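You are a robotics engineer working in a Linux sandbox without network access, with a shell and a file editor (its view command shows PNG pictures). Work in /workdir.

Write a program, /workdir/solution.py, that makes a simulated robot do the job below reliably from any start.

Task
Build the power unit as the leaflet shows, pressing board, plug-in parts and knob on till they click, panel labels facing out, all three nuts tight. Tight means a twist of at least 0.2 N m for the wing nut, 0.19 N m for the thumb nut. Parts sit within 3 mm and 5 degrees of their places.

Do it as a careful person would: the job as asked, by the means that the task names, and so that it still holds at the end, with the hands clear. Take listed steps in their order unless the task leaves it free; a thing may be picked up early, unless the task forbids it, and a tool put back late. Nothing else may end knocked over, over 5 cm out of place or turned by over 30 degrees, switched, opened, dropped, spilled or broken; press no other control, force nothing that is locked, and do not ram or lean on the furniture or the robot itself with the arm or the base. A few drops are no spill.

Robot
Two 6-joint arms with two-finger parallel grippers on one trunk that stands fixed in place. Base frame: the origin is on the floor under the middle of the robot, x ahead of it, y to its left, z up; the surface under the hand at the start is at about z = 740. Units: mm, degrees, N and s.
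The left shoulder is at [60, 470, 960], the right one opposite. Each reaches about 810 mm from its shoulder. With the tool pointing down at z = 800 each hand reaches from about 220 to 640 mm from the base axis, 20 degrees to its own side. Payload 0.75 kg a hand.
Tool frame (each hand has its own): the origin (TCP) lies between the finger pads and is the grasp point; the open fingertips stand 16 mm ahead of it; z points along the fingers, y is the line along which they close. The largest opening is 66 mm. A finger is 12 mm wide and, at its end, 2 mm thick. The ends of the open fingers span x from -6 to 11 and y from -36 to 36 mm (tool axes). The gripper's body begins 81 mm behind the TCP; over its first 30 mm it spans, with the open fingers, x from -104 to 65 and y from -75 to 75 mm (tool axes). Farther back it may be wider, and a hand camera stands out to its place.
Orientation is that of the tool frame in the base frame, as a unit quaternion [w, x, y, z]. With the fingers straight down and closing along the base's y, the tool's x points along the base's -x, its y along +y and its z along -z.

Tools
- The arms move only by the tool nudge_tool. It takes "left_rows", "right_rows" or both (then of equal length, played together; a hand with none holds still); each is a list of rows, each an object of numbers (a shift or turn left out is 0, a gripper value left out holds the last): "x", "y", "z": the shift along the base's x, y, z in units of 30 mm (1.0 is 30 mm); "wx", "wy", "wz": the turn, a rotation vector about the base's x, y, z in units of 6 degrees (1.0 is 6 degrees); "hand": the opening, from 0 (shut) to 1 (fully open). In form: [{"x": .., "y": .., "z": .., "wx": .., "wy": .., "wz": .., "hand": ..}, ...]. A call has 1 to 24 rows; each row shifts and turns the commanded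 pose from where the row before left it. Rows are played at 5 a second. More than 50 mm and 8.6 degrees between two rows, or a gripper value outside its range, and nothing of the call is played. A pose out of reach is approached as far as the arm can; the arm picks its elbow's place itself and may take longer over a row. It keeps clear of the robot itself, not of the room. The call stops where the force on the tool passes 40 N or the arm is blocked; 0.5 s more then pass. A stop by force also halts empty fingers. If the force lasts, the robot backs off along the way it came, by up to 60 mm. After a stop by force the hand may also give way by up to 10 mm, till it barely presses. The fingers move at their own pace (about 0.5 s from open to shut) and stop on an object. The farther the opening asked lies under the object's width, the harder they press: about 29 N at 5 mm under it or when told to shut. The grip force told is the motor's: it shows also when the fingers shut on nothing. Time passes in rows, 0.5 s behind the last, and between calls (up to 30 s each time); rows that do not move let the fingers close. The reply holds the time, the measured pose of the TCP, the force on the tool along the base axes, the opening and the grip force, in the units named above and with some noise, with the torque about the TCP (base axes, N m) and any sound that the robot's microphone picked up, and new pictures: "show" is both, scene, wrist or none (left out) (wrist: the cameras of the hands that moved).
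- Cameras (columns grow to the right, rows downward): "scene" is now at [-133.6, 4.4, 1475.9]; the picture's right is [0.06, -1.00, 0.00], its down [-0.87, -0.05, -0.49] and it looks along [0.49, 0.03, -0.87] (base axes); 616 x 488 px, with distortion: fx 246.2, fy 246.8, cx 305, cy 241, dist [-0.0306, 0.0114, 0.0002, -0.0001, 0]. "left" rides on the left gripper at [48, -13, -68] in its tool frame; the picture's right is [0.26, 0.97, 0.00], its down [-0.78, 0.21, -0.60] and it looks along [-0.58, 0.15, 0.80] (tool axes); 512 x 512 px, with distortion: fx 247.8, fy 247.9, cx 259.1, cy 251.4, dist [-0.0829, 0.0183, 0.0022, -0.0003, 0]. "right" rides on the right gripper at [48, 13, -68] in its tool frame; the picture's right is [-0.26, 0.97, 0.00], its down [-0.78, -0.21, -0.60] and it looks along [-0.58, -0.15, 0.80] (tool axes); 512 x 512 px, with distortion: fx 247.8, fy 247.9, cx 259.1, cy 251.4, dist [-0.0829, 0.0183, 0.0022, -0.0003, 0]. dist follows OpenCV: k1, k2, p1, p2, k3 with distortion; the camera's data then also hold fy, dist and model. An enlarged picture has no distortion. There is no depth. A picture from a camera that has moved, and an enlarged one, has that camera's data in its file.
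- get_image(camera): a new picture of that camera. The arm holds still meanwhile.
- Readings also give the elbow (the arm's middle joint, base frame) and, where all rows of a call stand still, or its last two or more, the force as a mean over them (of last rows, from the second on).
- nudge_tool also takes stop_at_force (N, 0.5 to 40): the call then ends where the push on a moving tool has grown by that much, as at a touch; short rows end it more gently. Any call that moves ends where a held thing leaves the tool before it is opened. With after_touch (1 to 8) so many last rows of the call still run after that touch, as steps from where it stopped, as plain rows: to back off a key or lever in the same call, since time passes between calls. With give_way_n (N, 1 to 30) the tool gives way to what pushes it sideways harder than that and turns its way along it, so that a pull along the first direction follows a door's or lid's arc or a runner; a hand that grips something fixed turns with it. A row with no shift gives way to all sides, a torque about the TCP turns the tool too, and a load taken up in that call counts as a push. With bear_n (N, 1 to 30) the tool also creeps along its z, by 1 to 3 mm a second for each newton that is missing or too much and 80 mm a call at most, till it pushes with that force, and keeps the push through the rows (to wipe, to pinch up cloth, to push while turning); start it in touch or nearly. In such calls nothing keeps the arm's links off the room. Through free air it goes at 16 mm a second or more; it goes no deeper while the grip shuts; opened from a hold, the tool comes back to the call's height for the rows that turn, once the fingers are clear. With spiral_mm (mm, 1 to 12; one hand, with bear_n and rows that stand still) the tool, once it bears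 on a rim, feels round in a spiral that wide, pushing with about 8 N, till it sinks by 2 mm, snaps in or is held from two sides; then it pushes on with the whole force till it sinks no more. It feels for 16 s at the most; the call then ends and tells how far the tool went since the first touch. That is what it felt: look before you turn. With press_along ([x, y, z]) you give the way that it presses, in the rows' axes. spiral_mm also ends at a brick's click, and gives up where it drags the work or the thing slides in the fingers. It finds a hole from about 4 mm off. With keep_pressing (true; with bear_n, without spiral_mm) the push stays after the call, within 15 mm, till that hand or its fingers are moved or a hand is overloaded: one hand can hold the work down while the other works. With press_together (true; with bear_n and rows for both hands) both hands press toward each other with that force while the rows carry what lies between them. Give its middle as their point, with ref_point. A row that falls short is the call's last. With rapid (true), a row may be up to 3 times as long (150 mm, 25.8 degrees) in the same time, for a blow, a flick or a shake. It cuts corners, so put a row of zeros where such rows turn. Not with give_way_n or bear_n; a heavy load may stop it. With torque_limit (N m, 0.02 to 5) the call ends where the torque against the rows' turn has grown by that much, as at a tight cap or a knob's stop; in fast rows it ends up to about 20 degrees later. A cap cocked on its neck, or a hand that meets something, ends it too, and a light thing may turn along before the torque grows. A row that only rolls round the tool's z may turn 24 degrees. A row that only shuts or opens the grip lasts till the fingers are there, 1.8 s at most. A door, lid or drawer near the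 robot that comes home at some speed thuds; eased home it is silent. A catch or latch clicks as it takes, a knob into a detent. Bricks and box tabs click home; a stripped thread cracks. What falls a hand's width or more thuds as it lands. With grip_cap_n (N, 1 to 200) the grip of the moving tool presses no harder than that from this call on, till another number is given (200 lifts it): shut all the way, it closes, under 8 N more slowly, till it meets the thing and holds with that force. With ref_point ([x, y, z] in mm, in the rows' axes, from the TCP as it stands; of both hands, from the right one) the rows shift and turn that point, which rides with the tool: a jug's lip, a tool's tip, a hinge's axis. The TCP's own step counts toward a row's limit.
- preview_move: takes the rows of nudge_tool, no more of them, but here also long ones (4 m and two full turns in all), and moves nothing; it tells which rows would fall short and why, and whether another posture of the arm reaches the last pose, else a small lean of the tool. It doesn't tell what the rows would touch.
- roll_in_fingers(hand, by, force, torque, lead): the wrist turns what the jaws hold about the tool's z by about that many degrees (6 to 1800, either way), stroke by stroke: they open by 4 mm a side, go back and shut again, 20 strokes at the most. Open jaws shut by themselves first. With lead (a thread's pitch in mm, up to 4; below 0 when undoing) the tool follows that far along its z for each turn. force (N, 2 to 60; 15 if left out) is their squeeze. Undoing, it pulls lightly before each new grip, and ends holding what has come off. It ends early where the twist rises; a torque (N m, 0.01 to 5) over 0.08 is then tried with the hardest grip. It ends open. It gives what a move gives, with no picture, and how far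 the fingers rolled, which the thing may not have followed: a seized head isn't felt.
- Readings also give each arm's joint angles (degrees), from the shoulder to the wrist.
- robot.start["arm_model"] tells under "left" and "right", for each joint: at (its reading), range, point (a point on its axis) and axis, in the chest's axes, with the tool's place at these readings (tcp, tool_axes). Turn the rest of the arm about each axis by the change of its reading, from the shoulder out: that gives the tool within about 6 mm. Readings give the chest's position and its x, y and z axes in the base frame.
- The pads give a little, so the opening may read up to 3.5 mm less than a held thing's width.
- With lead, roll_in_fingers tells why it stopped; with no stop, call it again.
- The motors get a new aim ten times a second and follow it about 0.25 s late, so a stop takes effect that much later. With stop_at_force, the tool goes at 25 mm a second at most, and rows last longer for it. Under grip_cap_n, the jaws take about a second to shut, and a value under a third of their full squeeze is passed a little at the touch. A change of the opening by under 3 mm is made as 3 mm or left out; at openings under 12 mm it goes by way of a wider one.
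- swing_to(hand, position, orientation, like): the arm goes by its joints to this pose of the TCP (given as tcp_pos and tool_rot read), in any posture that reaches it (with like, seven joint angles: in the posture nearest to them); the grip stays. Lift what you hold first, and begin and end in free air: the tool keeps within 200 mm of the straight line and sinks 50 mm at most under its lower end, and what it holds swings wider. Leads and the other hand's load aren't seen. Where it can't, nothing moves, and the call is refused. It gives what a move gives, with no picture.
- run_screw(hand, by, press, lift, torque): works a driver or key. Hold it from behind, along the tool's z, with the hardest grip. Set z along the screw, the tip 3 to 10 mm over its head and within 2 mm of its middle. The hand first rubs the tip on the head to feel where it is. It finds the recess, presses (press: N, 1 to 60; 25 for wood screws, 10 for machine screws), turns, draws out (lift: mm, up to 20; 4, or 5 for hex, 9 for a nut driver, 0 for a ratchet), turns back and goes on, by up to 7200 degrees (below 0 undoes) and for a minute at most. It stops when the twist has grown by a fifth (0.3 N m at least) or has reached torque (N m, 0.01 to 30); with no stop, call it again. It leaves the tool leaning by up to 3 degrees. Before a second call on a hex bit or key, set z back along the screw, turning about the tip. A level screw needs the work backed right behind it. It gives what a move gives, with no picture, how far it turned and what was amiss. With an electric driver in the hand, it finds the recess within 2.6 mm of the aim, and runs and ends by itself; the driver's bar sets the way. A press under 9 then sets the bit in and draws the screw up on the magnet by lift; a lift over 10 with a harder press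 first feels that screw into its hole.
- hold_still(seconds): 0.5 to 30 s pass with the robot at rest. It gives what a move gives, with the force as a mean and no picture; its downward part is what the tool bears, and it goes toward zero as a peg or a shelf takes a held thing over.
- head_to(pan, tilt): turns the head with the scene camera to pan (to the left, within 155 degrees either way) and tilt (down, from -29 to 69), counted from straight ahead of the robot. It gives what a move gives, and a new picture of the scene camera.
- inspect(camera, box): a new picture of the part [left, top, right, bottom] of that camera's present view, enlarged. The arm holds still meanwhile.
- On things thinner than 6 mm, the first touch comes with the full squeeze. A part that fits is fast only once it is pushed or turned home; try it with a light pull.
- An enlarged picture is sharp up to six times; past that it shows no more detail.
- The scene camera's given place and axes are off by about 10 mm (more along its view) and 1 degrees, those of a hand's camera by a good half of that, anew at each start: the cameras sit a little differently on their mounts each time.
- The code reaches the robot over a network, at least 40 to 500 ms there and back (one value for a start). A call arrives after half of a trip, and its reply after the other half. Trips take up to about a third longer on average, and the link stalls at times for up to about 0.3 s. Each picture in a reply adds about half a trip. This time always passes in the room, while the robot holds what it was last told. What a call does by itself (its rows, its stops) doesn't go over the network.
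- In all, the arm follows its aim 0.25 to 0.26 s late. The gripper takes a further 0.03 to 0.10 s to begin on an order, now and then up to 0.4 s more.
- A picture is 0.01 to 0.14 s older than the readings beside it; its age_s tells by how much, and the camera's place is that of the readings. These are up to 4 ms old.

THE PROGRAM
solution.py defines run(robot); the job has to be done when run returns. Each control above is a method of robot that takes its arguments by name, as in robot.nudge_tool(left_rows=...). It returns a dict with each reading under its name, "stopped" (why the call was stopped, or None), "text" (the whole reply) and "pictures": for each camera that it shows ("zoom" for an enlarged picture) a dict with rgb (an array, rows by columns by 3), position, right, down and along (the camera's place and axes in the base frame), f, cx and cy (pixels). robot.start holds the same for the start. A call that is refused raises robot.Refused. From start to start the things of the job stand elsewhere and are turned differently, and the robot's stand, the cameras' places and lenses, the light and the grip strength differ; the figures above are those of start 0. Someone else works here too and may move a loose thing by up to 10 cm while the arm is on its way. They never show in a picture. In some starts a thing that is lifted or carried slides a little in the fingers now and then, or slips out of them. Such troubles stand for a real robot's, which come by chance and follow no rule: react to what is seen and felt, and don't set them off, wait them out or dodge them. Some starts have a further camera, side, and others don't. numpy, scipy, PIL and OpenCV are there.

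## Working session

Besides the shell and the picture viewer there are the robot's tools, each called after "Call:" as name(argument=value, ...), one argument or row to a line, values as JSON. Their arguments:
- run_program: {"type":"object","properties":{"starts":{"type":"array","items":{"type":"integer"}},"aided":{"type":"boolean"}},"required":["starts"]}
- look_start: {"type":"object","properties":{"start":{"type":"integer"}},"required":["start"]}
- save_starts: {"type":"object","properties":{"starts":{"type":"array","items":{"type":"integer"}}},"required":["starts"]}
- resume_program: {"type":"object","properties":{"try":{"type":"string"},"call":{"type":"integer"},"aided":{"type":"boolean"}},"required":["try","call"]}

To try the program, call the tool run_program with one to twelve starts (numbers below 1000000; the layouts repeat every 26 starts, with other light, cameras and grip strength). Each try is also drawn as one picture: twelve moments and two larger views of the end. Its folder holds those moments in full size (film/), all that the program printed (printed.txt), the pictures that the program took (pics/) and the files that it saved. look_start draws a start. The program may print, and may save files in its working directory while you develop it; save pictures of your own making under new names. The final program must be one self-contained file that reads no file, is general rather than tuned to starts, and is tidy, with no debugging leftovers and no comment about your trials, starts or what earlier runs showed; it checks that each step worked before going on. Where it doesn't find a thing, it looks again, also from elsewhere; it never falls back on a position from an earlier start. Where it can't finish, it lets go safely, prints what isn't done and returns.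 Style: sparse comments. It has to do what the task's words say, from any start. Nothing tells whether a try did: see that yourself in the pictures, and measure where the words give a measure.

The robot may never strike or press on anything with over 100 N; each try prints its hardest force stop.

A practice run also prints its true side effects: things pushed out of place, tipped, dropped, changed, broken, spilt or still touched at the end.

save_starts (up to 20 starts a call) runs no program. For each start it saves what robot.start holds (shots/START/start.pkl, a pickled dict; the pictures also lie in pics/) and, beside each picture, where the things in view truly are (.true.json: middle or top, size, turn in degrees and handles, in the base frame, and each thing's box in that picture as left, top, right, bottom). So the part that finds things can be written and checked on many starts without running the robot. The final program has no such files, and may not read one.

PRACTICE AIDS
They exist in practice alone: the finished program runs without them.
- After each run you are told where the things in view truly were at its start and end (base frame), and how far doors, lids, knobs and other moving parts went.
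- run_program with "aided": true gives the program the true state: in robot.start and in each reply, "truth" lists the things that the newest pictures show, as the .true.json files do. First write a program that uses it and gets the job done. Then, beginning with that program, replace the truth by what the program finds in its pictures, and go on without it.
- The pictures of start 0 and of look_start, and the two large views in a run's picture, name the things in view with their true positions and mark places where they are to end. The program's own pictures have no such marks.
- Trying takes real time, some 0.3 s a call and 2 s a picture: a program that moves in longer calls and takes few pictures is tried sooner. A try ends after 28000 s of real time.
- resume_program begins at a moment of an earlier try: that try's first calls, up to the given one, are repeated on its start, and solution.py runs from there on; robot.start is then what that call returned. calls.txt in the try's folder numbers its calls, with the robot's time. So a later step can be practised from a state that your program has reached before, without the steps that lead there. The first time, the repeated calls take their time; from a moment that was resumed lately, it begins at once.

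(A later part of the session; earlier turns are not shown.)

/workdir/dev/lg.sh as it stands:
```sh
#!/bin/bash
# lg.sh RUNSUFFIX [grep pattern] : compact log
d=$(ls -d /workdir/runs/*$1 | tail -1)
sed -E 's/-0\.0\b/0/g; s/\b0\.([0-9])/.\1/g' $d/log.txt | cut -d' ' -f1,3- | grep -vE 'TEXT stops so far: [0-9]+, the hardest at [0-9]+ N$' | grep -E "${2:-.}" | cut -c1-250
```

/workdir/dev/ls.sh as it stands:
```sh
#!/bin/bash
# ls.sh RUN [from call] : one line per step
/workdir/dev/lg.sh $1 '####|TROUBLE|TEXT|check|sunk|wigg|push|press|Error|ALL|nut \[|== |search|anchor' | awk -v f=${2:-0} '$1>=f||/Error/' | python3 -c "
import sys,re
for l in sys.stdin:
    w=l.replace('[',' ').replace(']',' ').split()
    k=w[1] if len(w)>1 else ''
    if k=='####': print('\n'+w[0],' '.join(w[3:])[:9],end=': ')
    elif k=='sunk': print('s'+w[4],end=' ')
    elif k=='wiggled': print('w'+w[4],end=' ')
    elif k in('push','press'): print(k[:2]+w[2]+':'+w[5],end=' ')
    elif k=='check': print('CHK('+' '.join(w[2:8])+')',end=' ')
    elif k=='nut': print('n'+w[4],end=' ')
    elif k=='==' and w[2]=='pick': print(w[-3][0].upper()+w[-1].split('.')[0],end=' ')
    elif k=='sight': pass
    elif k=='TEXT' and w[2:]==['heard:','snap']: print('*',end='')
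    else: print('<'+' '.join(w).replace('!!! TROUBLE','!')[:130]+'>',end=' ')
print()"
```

Call:
run_program(
  starts=[17,21,22,23,4,12],
  aided=true,
)

```text
start 17: the program ran to its end; ended at 248 s after 179 calls; force stops 0; side effects: none; picture: runs/040_start17/film.png
truly, at the start (base frame, mm): unit chassis middle [483.0, 121.0, 781.0], turned -91.0 degrees; white transformer seat middle [319.0, 250.0, 747.0], turned -90.0 degrees; ring transformer middle [446.0, -119.0, 755.0], turned 24.0 degrees; clamp disc middle [297.0, 13.0, 744.0], turned 174.0 degrees; case fan middle [498.0, -370.0, 765.0], turned -140.0 degrees; white front panel middle [540.0, 405.0, 775.0], turned -90.0 degrees; black rear panel middle [580.0, 405.0, 775.0], turned -90.0 degrees; unit lid middle [413.0, 511.0, 753.0], turned -89.0 degrees; main board middle [582.0, -124.0, 752.0], turned -106.0 degrees; blue capacitor middle [641.0, 27.0, 752.0], turned -98.0 degrees; blue capacitor middle [370.0, -435.0, 752.0], turned -67.0 degrees; yellow choke middle [410.0, -316.0, 751.0], turned -124.0 degrees; red relay middle [284.0, -180.0, 751.0], turned 84.0 degrees; black heat sink middle [361.0, -241.0, 756.0], turned -152.0 degrees; white fuse middle [326.0, -125.0, 755.0], turned -90.0 degrees; white fuse middle [362.0, -125.0, 755.0], turned -90.0 degrees
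truly, at the end (base frame, mm): unit chassis middle [401.0, 100.0, 781.0], turned -118.0 degrees; white transformer seat middle [481.0, 148.0, 753.0], turned -140.0 degrees; ring transformer middle [446.0, -119.0, 755.0], turned 24.0 degrees; clamp disc middle [488.0, -496.0, 744.0], turned 123.0 degrees; case fan middle [498.0, -370.0, 765.0], turned -140.0 degrees; white front panel middle [540.0, 405.0, 775.0], turned -90.0 degrees; unit lid middle [413.0, 511.0, 753.0], turned -89.0 degrees; main board middle [582.0, -124.0, 752.0], turned -106.0 degrees; blue capacitor middle [370.0, -435.0, 752.0], turned -67.0 degrees; yellow choke middle [410.0, -316.0, 751.0], turned -124.0 degrees; red relay middle [284.0, -180.0, 751.0], turned 84.0 degrees; black heat sink middle [361.0, -241.0, 756.0], turned -152.0 degrees; white fuse middle [326.0, -125.0, 755.0], turned -90.0 degrees; white fuse middle [362.0, -125.0, 755.0], turned -90.0 degrees; wing nut middle [512.0, -311.0, 747.0], turned -133.0 degrees; thumb nut middle [459.0, -215.0, 747.0], turned -117.0 degrees

start 21: the program ran to its end; ended at 1726 s after 1175 calls; force stops 0; side effects: none; picture: runs/040_start21/film.png
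truly, at the start (base frame, mm): unit chassis middle [476.0, 252.0, 781.0], turned -91.0 degrees; white transformer seat middle [314.0, 355.0, 747.0], turned -93.0 degrees; ring transformer middle [312.0, 274.0, 755.0], turned -154.0 degrees; clamp disc middle [316.0, 174.0, 744.0], turned -50.0 degrees; case fan middle [498.0, -160.0, 765.0], turned 28.0 degrees; white front panel middle [540.0, 555.0, 775.0], turned -90.0 degrees; black rear panel middle [580.0, 555.0, 775.0], turned -90.0 degrees; unit lid middle [361.0, 569.0, 753.0], turned -95.0 degrees; main board middle [633.0, -66.0, 752.0], turned -165.0 degrees; blue capacitor middle [414.0, 68.0, 752.0], turned -44.0 degrees; blue capacitor middle [634.0, 93.0, 752.0], turned -111.0 degrees; yellow choke middle [286.0, -219.0, 751.0], turned 157.0 degrees; red relay middle [432.0, 1.0, 751.0], turned -148.0 degrees; black heat sink middle [341.0, -82.0, 756.0], turned 45.0 degrees; white fuse middle [326.0, 25.0, 755.0], turned -90.0 degrees; white fuse middle [362.0, 25.0, 755.0], turned -90.0 degrees
truly, at the end (base frame, mm): unit chassis middle [421.0, 250.0, 781.0], turned -116.0 degrees; ring transformer middle [499.0, 301.0, 764.0], turned 141.0 degrees; clamp disc middle [499.0, 301.0, 783.0], turned -90.0 degrees; case fan middle [498.0, -160.0, 765.0], turned 28.0 degrees; white front panel middle [540.0, 555.0, 775.0], turned -90.0 degrees; black rear panel middle [580.0, 555.0, 775.0], turned -90.0 degrees; unit lid middle [361.0, 569.0, 753.0], turned -95.0 degrees; main board middle [417.0, 208.0, 764.0], turned -116.0 degrees; blue capacitor middle [440.0, 252.0, 776.0], turned -116.0 degrees; blue capacitor middle [475.0, 235.0, 776.0], turned -116.0 degrees; yellow choke middle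 [404.0, 268.0, 765.0], turned -117.0 degrees; red relay middle [382.0, 232.0, 770.0], turned -116.0 degrees; black heat sink middle [438.0, 160.0, 770.0], turned 64.0 degrees; white fuse middle [362.0, 187.0, 766.0], turned -116.0 degrees; white fuse middle [391.0, 173.0, 766.0], turned -116.0 degrees; wing nut middle [499.0, 301.0, 795.0], turned -161.0 degrees

start 22: the program ran to its end; ended at 973 s after 693 calls; force stops 0; side effects: none; picture: runs/040_start22/film.png
truly, at the start (base frame, mm): unit chassis middle [453.0, 154.0, 781.0], turned -89.0 degrees; white transformer seat middle [268.0, 219.0, 747.0], turned -101.0 degrees; ring transformer middle [269.0, 101.0, 755.0], turned -127.0 degrees; clamp disc middle [404.0, -164.0, 744.0], turned 48.0 degrees; case fan middle [480.0, -336.0, 765.0], turned 54.0 degrees; white front panel middle [490.0, 455.0, 775.0], turned -90.0 degrees; black rear panel middle [530.0, 455.0, 775.0], turned -90.0 degrees; unit lid middle [339.0, 453.0, 753.0], turned -100.0 degrees; main board middle [530.0, -121.0, 752.0], turned -83.0 degrees; blue capacitor middle [287.0, -236.0, 752.0], turned 150.0 degrees; blue capacitor middle [545.0, -293.0, 752.0], turned 149.0 degrees; yellow choke middle [588.0, 66.0, 751.0], turned 120.0 degrees; red relay middle [355.0, -372.0, 751.0], turned 152.0 degrees; black heat sink middle [412.0, -248.0, 756.0], turned 179.0 degrees; white fuse middle [276.0, -75.0, 755.0], turned -90.0 degrees; white fuse middle [312.0, -75.0, 755.0], turned -90.0 degrees
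truly, at the end (base frame, mm): unit chassis middle [453.0, 155.0, 781.0], turned -89.0 degrees; white transformer seat middle [499.0, 236.0, 753.0], turned -104.0 degrees; ring transformer middle [500.0, 236.0, 764.0], turned -140.0 degrees; clamp disc middle [500.0, 235.0, 783.0], turned 57.0 degrees; case fan middle [480.0, -336.0, 765.0], turned 54.0 degrees; white front panel middle [490.0, 455.0, 775.0], turned -90.0 degrees; black rear panel middle [530.0, 455.0, 775.0], turned -90.0 degrees; unit lid middle [339.0, 453.0, 753.0], turned -100.0 degrees; main board middle [468.0, 115.0, 764.0], turned -88.0 degrees; blue capacitor middle [287.0, -236.0, 752.0], turned 150.0 degrees; blue capacitor middle [545.0, -293.0, 752.0], turned 149.0 degrees; yellow choke middle [428.0, 162.0, 765.0], turned -88.0 degrees; red relay middle [355.0, -372.0, 751.0], turned 152.0 degrees; black heat sink middle [412.0, -248.0, 756.0], turned 179.0 degrees; white fuse middle [276.0, -75.0, 755.0], turned -90.0 degrees; white fuse middle [312.0, -75.0, 755.0], turned -90.0 degrees

start 23: the program ran to its end; ended at 1868 s after 1434 calls; force stops 0; side effects: none; picture: runs/040_start23/film.png
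truly, at the start (base frame, mm): unit chassis middle [484.0, 144.0, 781.0], turned -179.0 degrees; white transformer seat middle [270.0, 214.0, 747.0], turned 96.0 degrees; ring transformer middle [275.0, 102.0, 755.0], turned -167.0 degrees; clamp disc middle [275.0, -11.0, 744.0], turned 98.0 degrees; case fan middle [377.0, -82.0, 765.0], turned -61.0 degrees; white front panel middle [490.0, 405.0, 775.0], turned -90.0 degrees; black rear panel middle [530.0, 405.0, 775.0], turned -90.0 degrees; unit lid middle [352.0, 415.0, 753.0], turned 82.0 degrees; main board middle [533.0, -126.0, 752.0], turned -101.0 degrees; blue capacitor middle [705.0, -271.0, 752.0], turned -85.0 degrees; blue capacitor middle [429.0, -258.0, 752.0], turned 42.0 degrees; yellow choke middle [513.0, -282.0, 751.0], turned -5.0 degrees; red relay middle [294.0, -247.0, 751.0], turned 64.0 degrees; black heat sink middle [369.0, -276.0, 756.0], turned -87.0 degrees; white fuse middle [276.0, -125.0, 755.0], turned -90.0 degrees; white fuse middle [312.0, -125.0, 755.0], turned -90.0 degrees
truly, at the end (base frame, mm): unit chassis middle [417.0, 170.0, 781.0], turned -162.0 degrees; white transformer seat middle [508.0, 149.0, 753.0], turned -134.0 degrees; ring transformer middle [509.0, 151.0, 764.0], turned -177.0 degrees; clamp disc middle [508.0, 149.0, 783.0], turned -179.0 degrees; case fan middle [485.0, 219.0, 771.0], turned -162.0 degrees; white front panel middle [489.0, 404.0, 775.0], turned -90.0 degrees; black rear panel middle [530.0, 405.0, 775.0], turned -90.0 degrees; unit lid middle [352.0, 415.0, 753.0], turned 82.0 degrees; main board middle [384.0, 144.0, 764.0], turned -162.0 degrees; blue capacitor middle [444.0, 122.0, 776.0], turned -162.0 degrees; blue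 capacitor middle [432.0, 158.0, 776.0], turned -162.0 degrees; yellow choke middle [417.0, 195.0, 765.0], turned -162.0 degrees; red relay middle [376.0, 186.0, 770.0], turned -162.0 degrees; black heat sink middle [364.0, 95.0, 770.0], turned 17.0 degrees; white fuse middle [330.0, 168.0, 766.0], turned 18.0 degrees; white fuse middle [341.0, 138.0, 766.0], turned 18.0 degrees

start 4: the program ran to its end; ended at 2380 s after 1854 calls; force stops 0; side effects: none; picture: runs/040_start4/film.png
truly, at the start (base frame, mm): unit chassis middle [448.0, 114.0, 781.0], turned -85.0 degrees; white transformer seat middle [255.0, 197.0, 747.0], turned -101.0 degrees; ring transformer middle [250.0, 118.0, 755.0], turned -170.0 degrees; clamp disc middle [254.0, 32.0, 744.0], turned -88.0 degrees; case fan middle [635.0, -223.0, 765.0], turned -84.0 degrees; white front panel middle [490.0, 405.0, 775.0], turned -90.0 degrees; black rear panel middle [530.0, 405.0, 775.0], turned -90.0 degrees; unit lid middle [346.0, 415.0, 753.0], turned -86.0 degrees; main board middle [510.0, -132.0, 752.0], turned -93.0 degrees; blue capacitor middle [622.0, -13.0, 752.0], turned 37.0 degrees; blue capacitor middle [614.0, -154.0, 752.0], turned -103.0 degrees; yellow choke middle [536.0, -285.0, 751.0], turned 26.0 degrees; red relay middle [406.0, -305.0, 751.0], turned -7.0 degrees; black heat sink middle [275.0, -249.0, 756.0], turned 76.0 degrees; white fuse middle [276.0, -125.0, 755.0], turned -90.0 degrees; white fuse middle [312.0, -125.0, 755.0], turned -90.0 degrees
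truly, at the end (base frame, mm): unit chassis middle [426.0, 88.0, 781.0], turned -95.0 degrees; white front panel middle [365.0, 95.0, 777.0], turned -96.0 degrees; unit lid middle [440.0, 88.0, 821.0], turned -96.0 degrees; main board middle [436.0, 47.0, 764.0], turned -95.0 degrees; thumb nut middle [428.0, -38.0, 817.0], turned 21.0 degrees; thumb nut middle [451.0, 213.0, 817.0], turned 40.0 degrees; orange knob middle [386.0, 23.0, 822.0], turned 176.0 degrees; green terminal plug middle [336.0, 27.0, 758.0], turned -95.0 degrees

start 12: the program ran to its end; ended at 1240 s after 825 calls; force stops 0; side effects: none; picture: runs/040_start12/film.png
truly, at the start (base frame, mm): unit chassis middle [469.0, 244.0, 781.0], turned -178.0 degrees; white transformer seat middle [265.0, 328.0, 747.0], turned -109.0 degrees; ring transformer middle [268.0, 228.0, 755.0], turned 41.0 degrees; clamp disc middle [251.0, 143.0, 744.0], turned -89.0 degrees; case fan middle [296.0, -119.0, 765.0], turned -66.0 degrees; white front panel middle [490.0, 505.0, 775.0], turned -90.0 degrees; black rear panel middle [530.0, 505.0, 775.0], turned -90.0 degrees; unit lid middle [363.0, 556.0, 753.0], turned -92.0 degrees; main board middle [509.0, -22.0, 752.0], turned -89.0 degrees; blue capacitor middle [389.0, -99.0, 752.0], turned 177.0 degrees; blue capacitor middle [612.0, -233.0, 752.0], turned 154.0 degrees; yellow choke middle [525.0, -261.0, 751.0], turned 102.0 degrees; red relay middle [640.0, -137.0, 751.0], turned 148.0 degrees; black heat sink middle [515.0, -186.0, 756.0], turned 112.0 degrees; white fuse middle [276.0, -25.0, 755.0], turned -90.0 degrees; white fuse middle [312.0, -25.0, 755.0], turned -90.0 degrees
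truly, at the end (base frame, mm): unit chassis middle [469.0, 244.0, 781.0], turned -178.0 degrees; white transformer seat middle [550.0, 198.0, 753.0], turned -65.0 degrees; ring transformer middle [551.0, 198.0, 764.0], turned 93.0 degrees; clamp disc middle [551.0, 198.0, 783.0], turned -174.0 degrees; case fan middle [296.0, -119.0, 765.0], turned -66.0 degrees; white front panel middle [490.0, 505.0, 775.0], turned -90.0 degrees; black rear panel middle [530.0, 505.0, 775.0], turned -90.0 degrees; unit lid middle [363.0, 556.0, 753.0], turned -92.0 degrees; main board middle [430.0, 229.0, 764.0], turned -179.0 degrees; blue capacitor middle [389.0, -99.0, 752.0], turned 177.0 degrees; blue capacitor middle [612.0, -233.0, 752.0], turned 154.0 degrees; yellow choke middle [458.0, -204.0, 751.0], turned 36.0 degrees; red relay middle [640.0, -137.0, 751.0], turned 148.0 degrees; black heat sink middle [515.0, -185.0, 756.0], turned 112.0 degrees; white fuse middle [276.0, -25.0, 755.0], turned -90.0 degrees; white fuse middle [312.0, -25.0, 755.0], turned -90.0 degrees
```

```bash
cd /workdir; for s in 17 21 22 23 12; do echo "=== $s"; dev/ls.sh 040_start$s | cut -c1-600 | tail -n 1; done; echo; for s in 17 21 22 23 4 12; do echo -n "$s: "; dev/lg.sh 040_start$s TROUBLE | sed 's/!!! TROUBLE //' | cut -c1-60 | uniq -f1 | tr '\n' ';'; echo; done
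```

```text
=== 17
93 1 board: <93 ! the board or its place is out of reach> <94 == pull right -154.5 41.4 .0> <132 == pull left 15.5 -58.0 .0 'disc'> <132 == aside disc> R <175 ! the board or its place is out of reach> <176 ! the board or its place is out of reach> <177 ! the board or its place is out of reach> <178 ! the board or its place is out of reach> 
=== 21
1084 12 termin: R10 <1098 anchor -.2 0 2.7 -.2 1.9 .6> R40 <1115 anchor 4.7 .2 -4.4 -.3 23.9 -.1> <1118 anchor -2.9 .0 6.0 0 -9.6 .0> R40 L <1150 ! the terminal block lies differently> L <1156 ! the terminal block lies differently> L <1162 ! the terminal block lies differently> L <1168 ! the terminal block lies differently> L <1174 ! the terminal block lies differently> 
=== 22
660 6 capacit: R41 <668 TEXT right hand out of reach, approached as far as the arm can: row 3 (row 3: the arm would meet the robot's body; short by 4.> <668 ! the right arm fell short (out of reach)> R42 <674 TEXT right hand out of reach, approached as far as the arm can: row 2 (row 2: the arm would meet the robot's body; short by 4.> <674 ! the right arm fell short (out of reach)> R42 <680 TEXT right hand out of reach, approached as far as the arm can: row 2 (row 2: the arm would meet the robot's body; short by 4.> <680 ! the right arm fell short (out of reach)> R42 <686 TEXT right hand out o
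=== 23
1146 14 front : L <1156 TEXT stopped in row 5 (left hand): the held thing left the tool; the commanded pose is now the measured one> <1156 ! the left arm fell short (stopped in row 5 (left hand): the held thing left the tool; the commanded pose is now the measured> <1165 search front panel> <1172 search front panel> <1227 search front panel> <1227 ! the front panel is not to be found> <1234 search front panel> <1241 search front panel> <1296 search front panel> <1296 ! the front panel is not to be found> <1303 search front panel> <1310 search front panel> <1365 search front panel> <1365 ! the 
=== 12
529 5 choke: R9 <542 anchor 1.3 .1 -2.2 .0 .1 -.2> <543 TEXT stopped in row 6 (right hand): the held thing left the tool; the commanded pose is now the measured one> <543 ! the right arm fell short (stopped in row 6 (right hand): the held thing left the tool; the commanded pose is now the measure> <552 search choke (.4, array( 461., -208., 753. ))> <560 search choke (.42, array( 461., -208., 752. ))> <615 search choke (.36, array( 461., -209., 755. )), (.31, array( 784., -397., 752. )), (.21, array( 768., -408., 754. )), (.21, ar> <615 ! the choke is not to be found> <622 search choke (.39, ar

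17: 93 the board or its place is out of reach;
21: 746 the capacitor or its place is out of reach;1150 the terminal block lies differently;
22: 668 the right arm fell short (out of reach);
23: 1156 the left arm fell short (stopped in row 5 (left hand): ;1227 the front panel is not to be found;
4: 1558 the right arm fell short (stopped in row 1 (right hand);
12: 118 the board is not where it was;543 the right arm fell short (stopped in row 6 (right hand):;615 the choke is not to be found;
```

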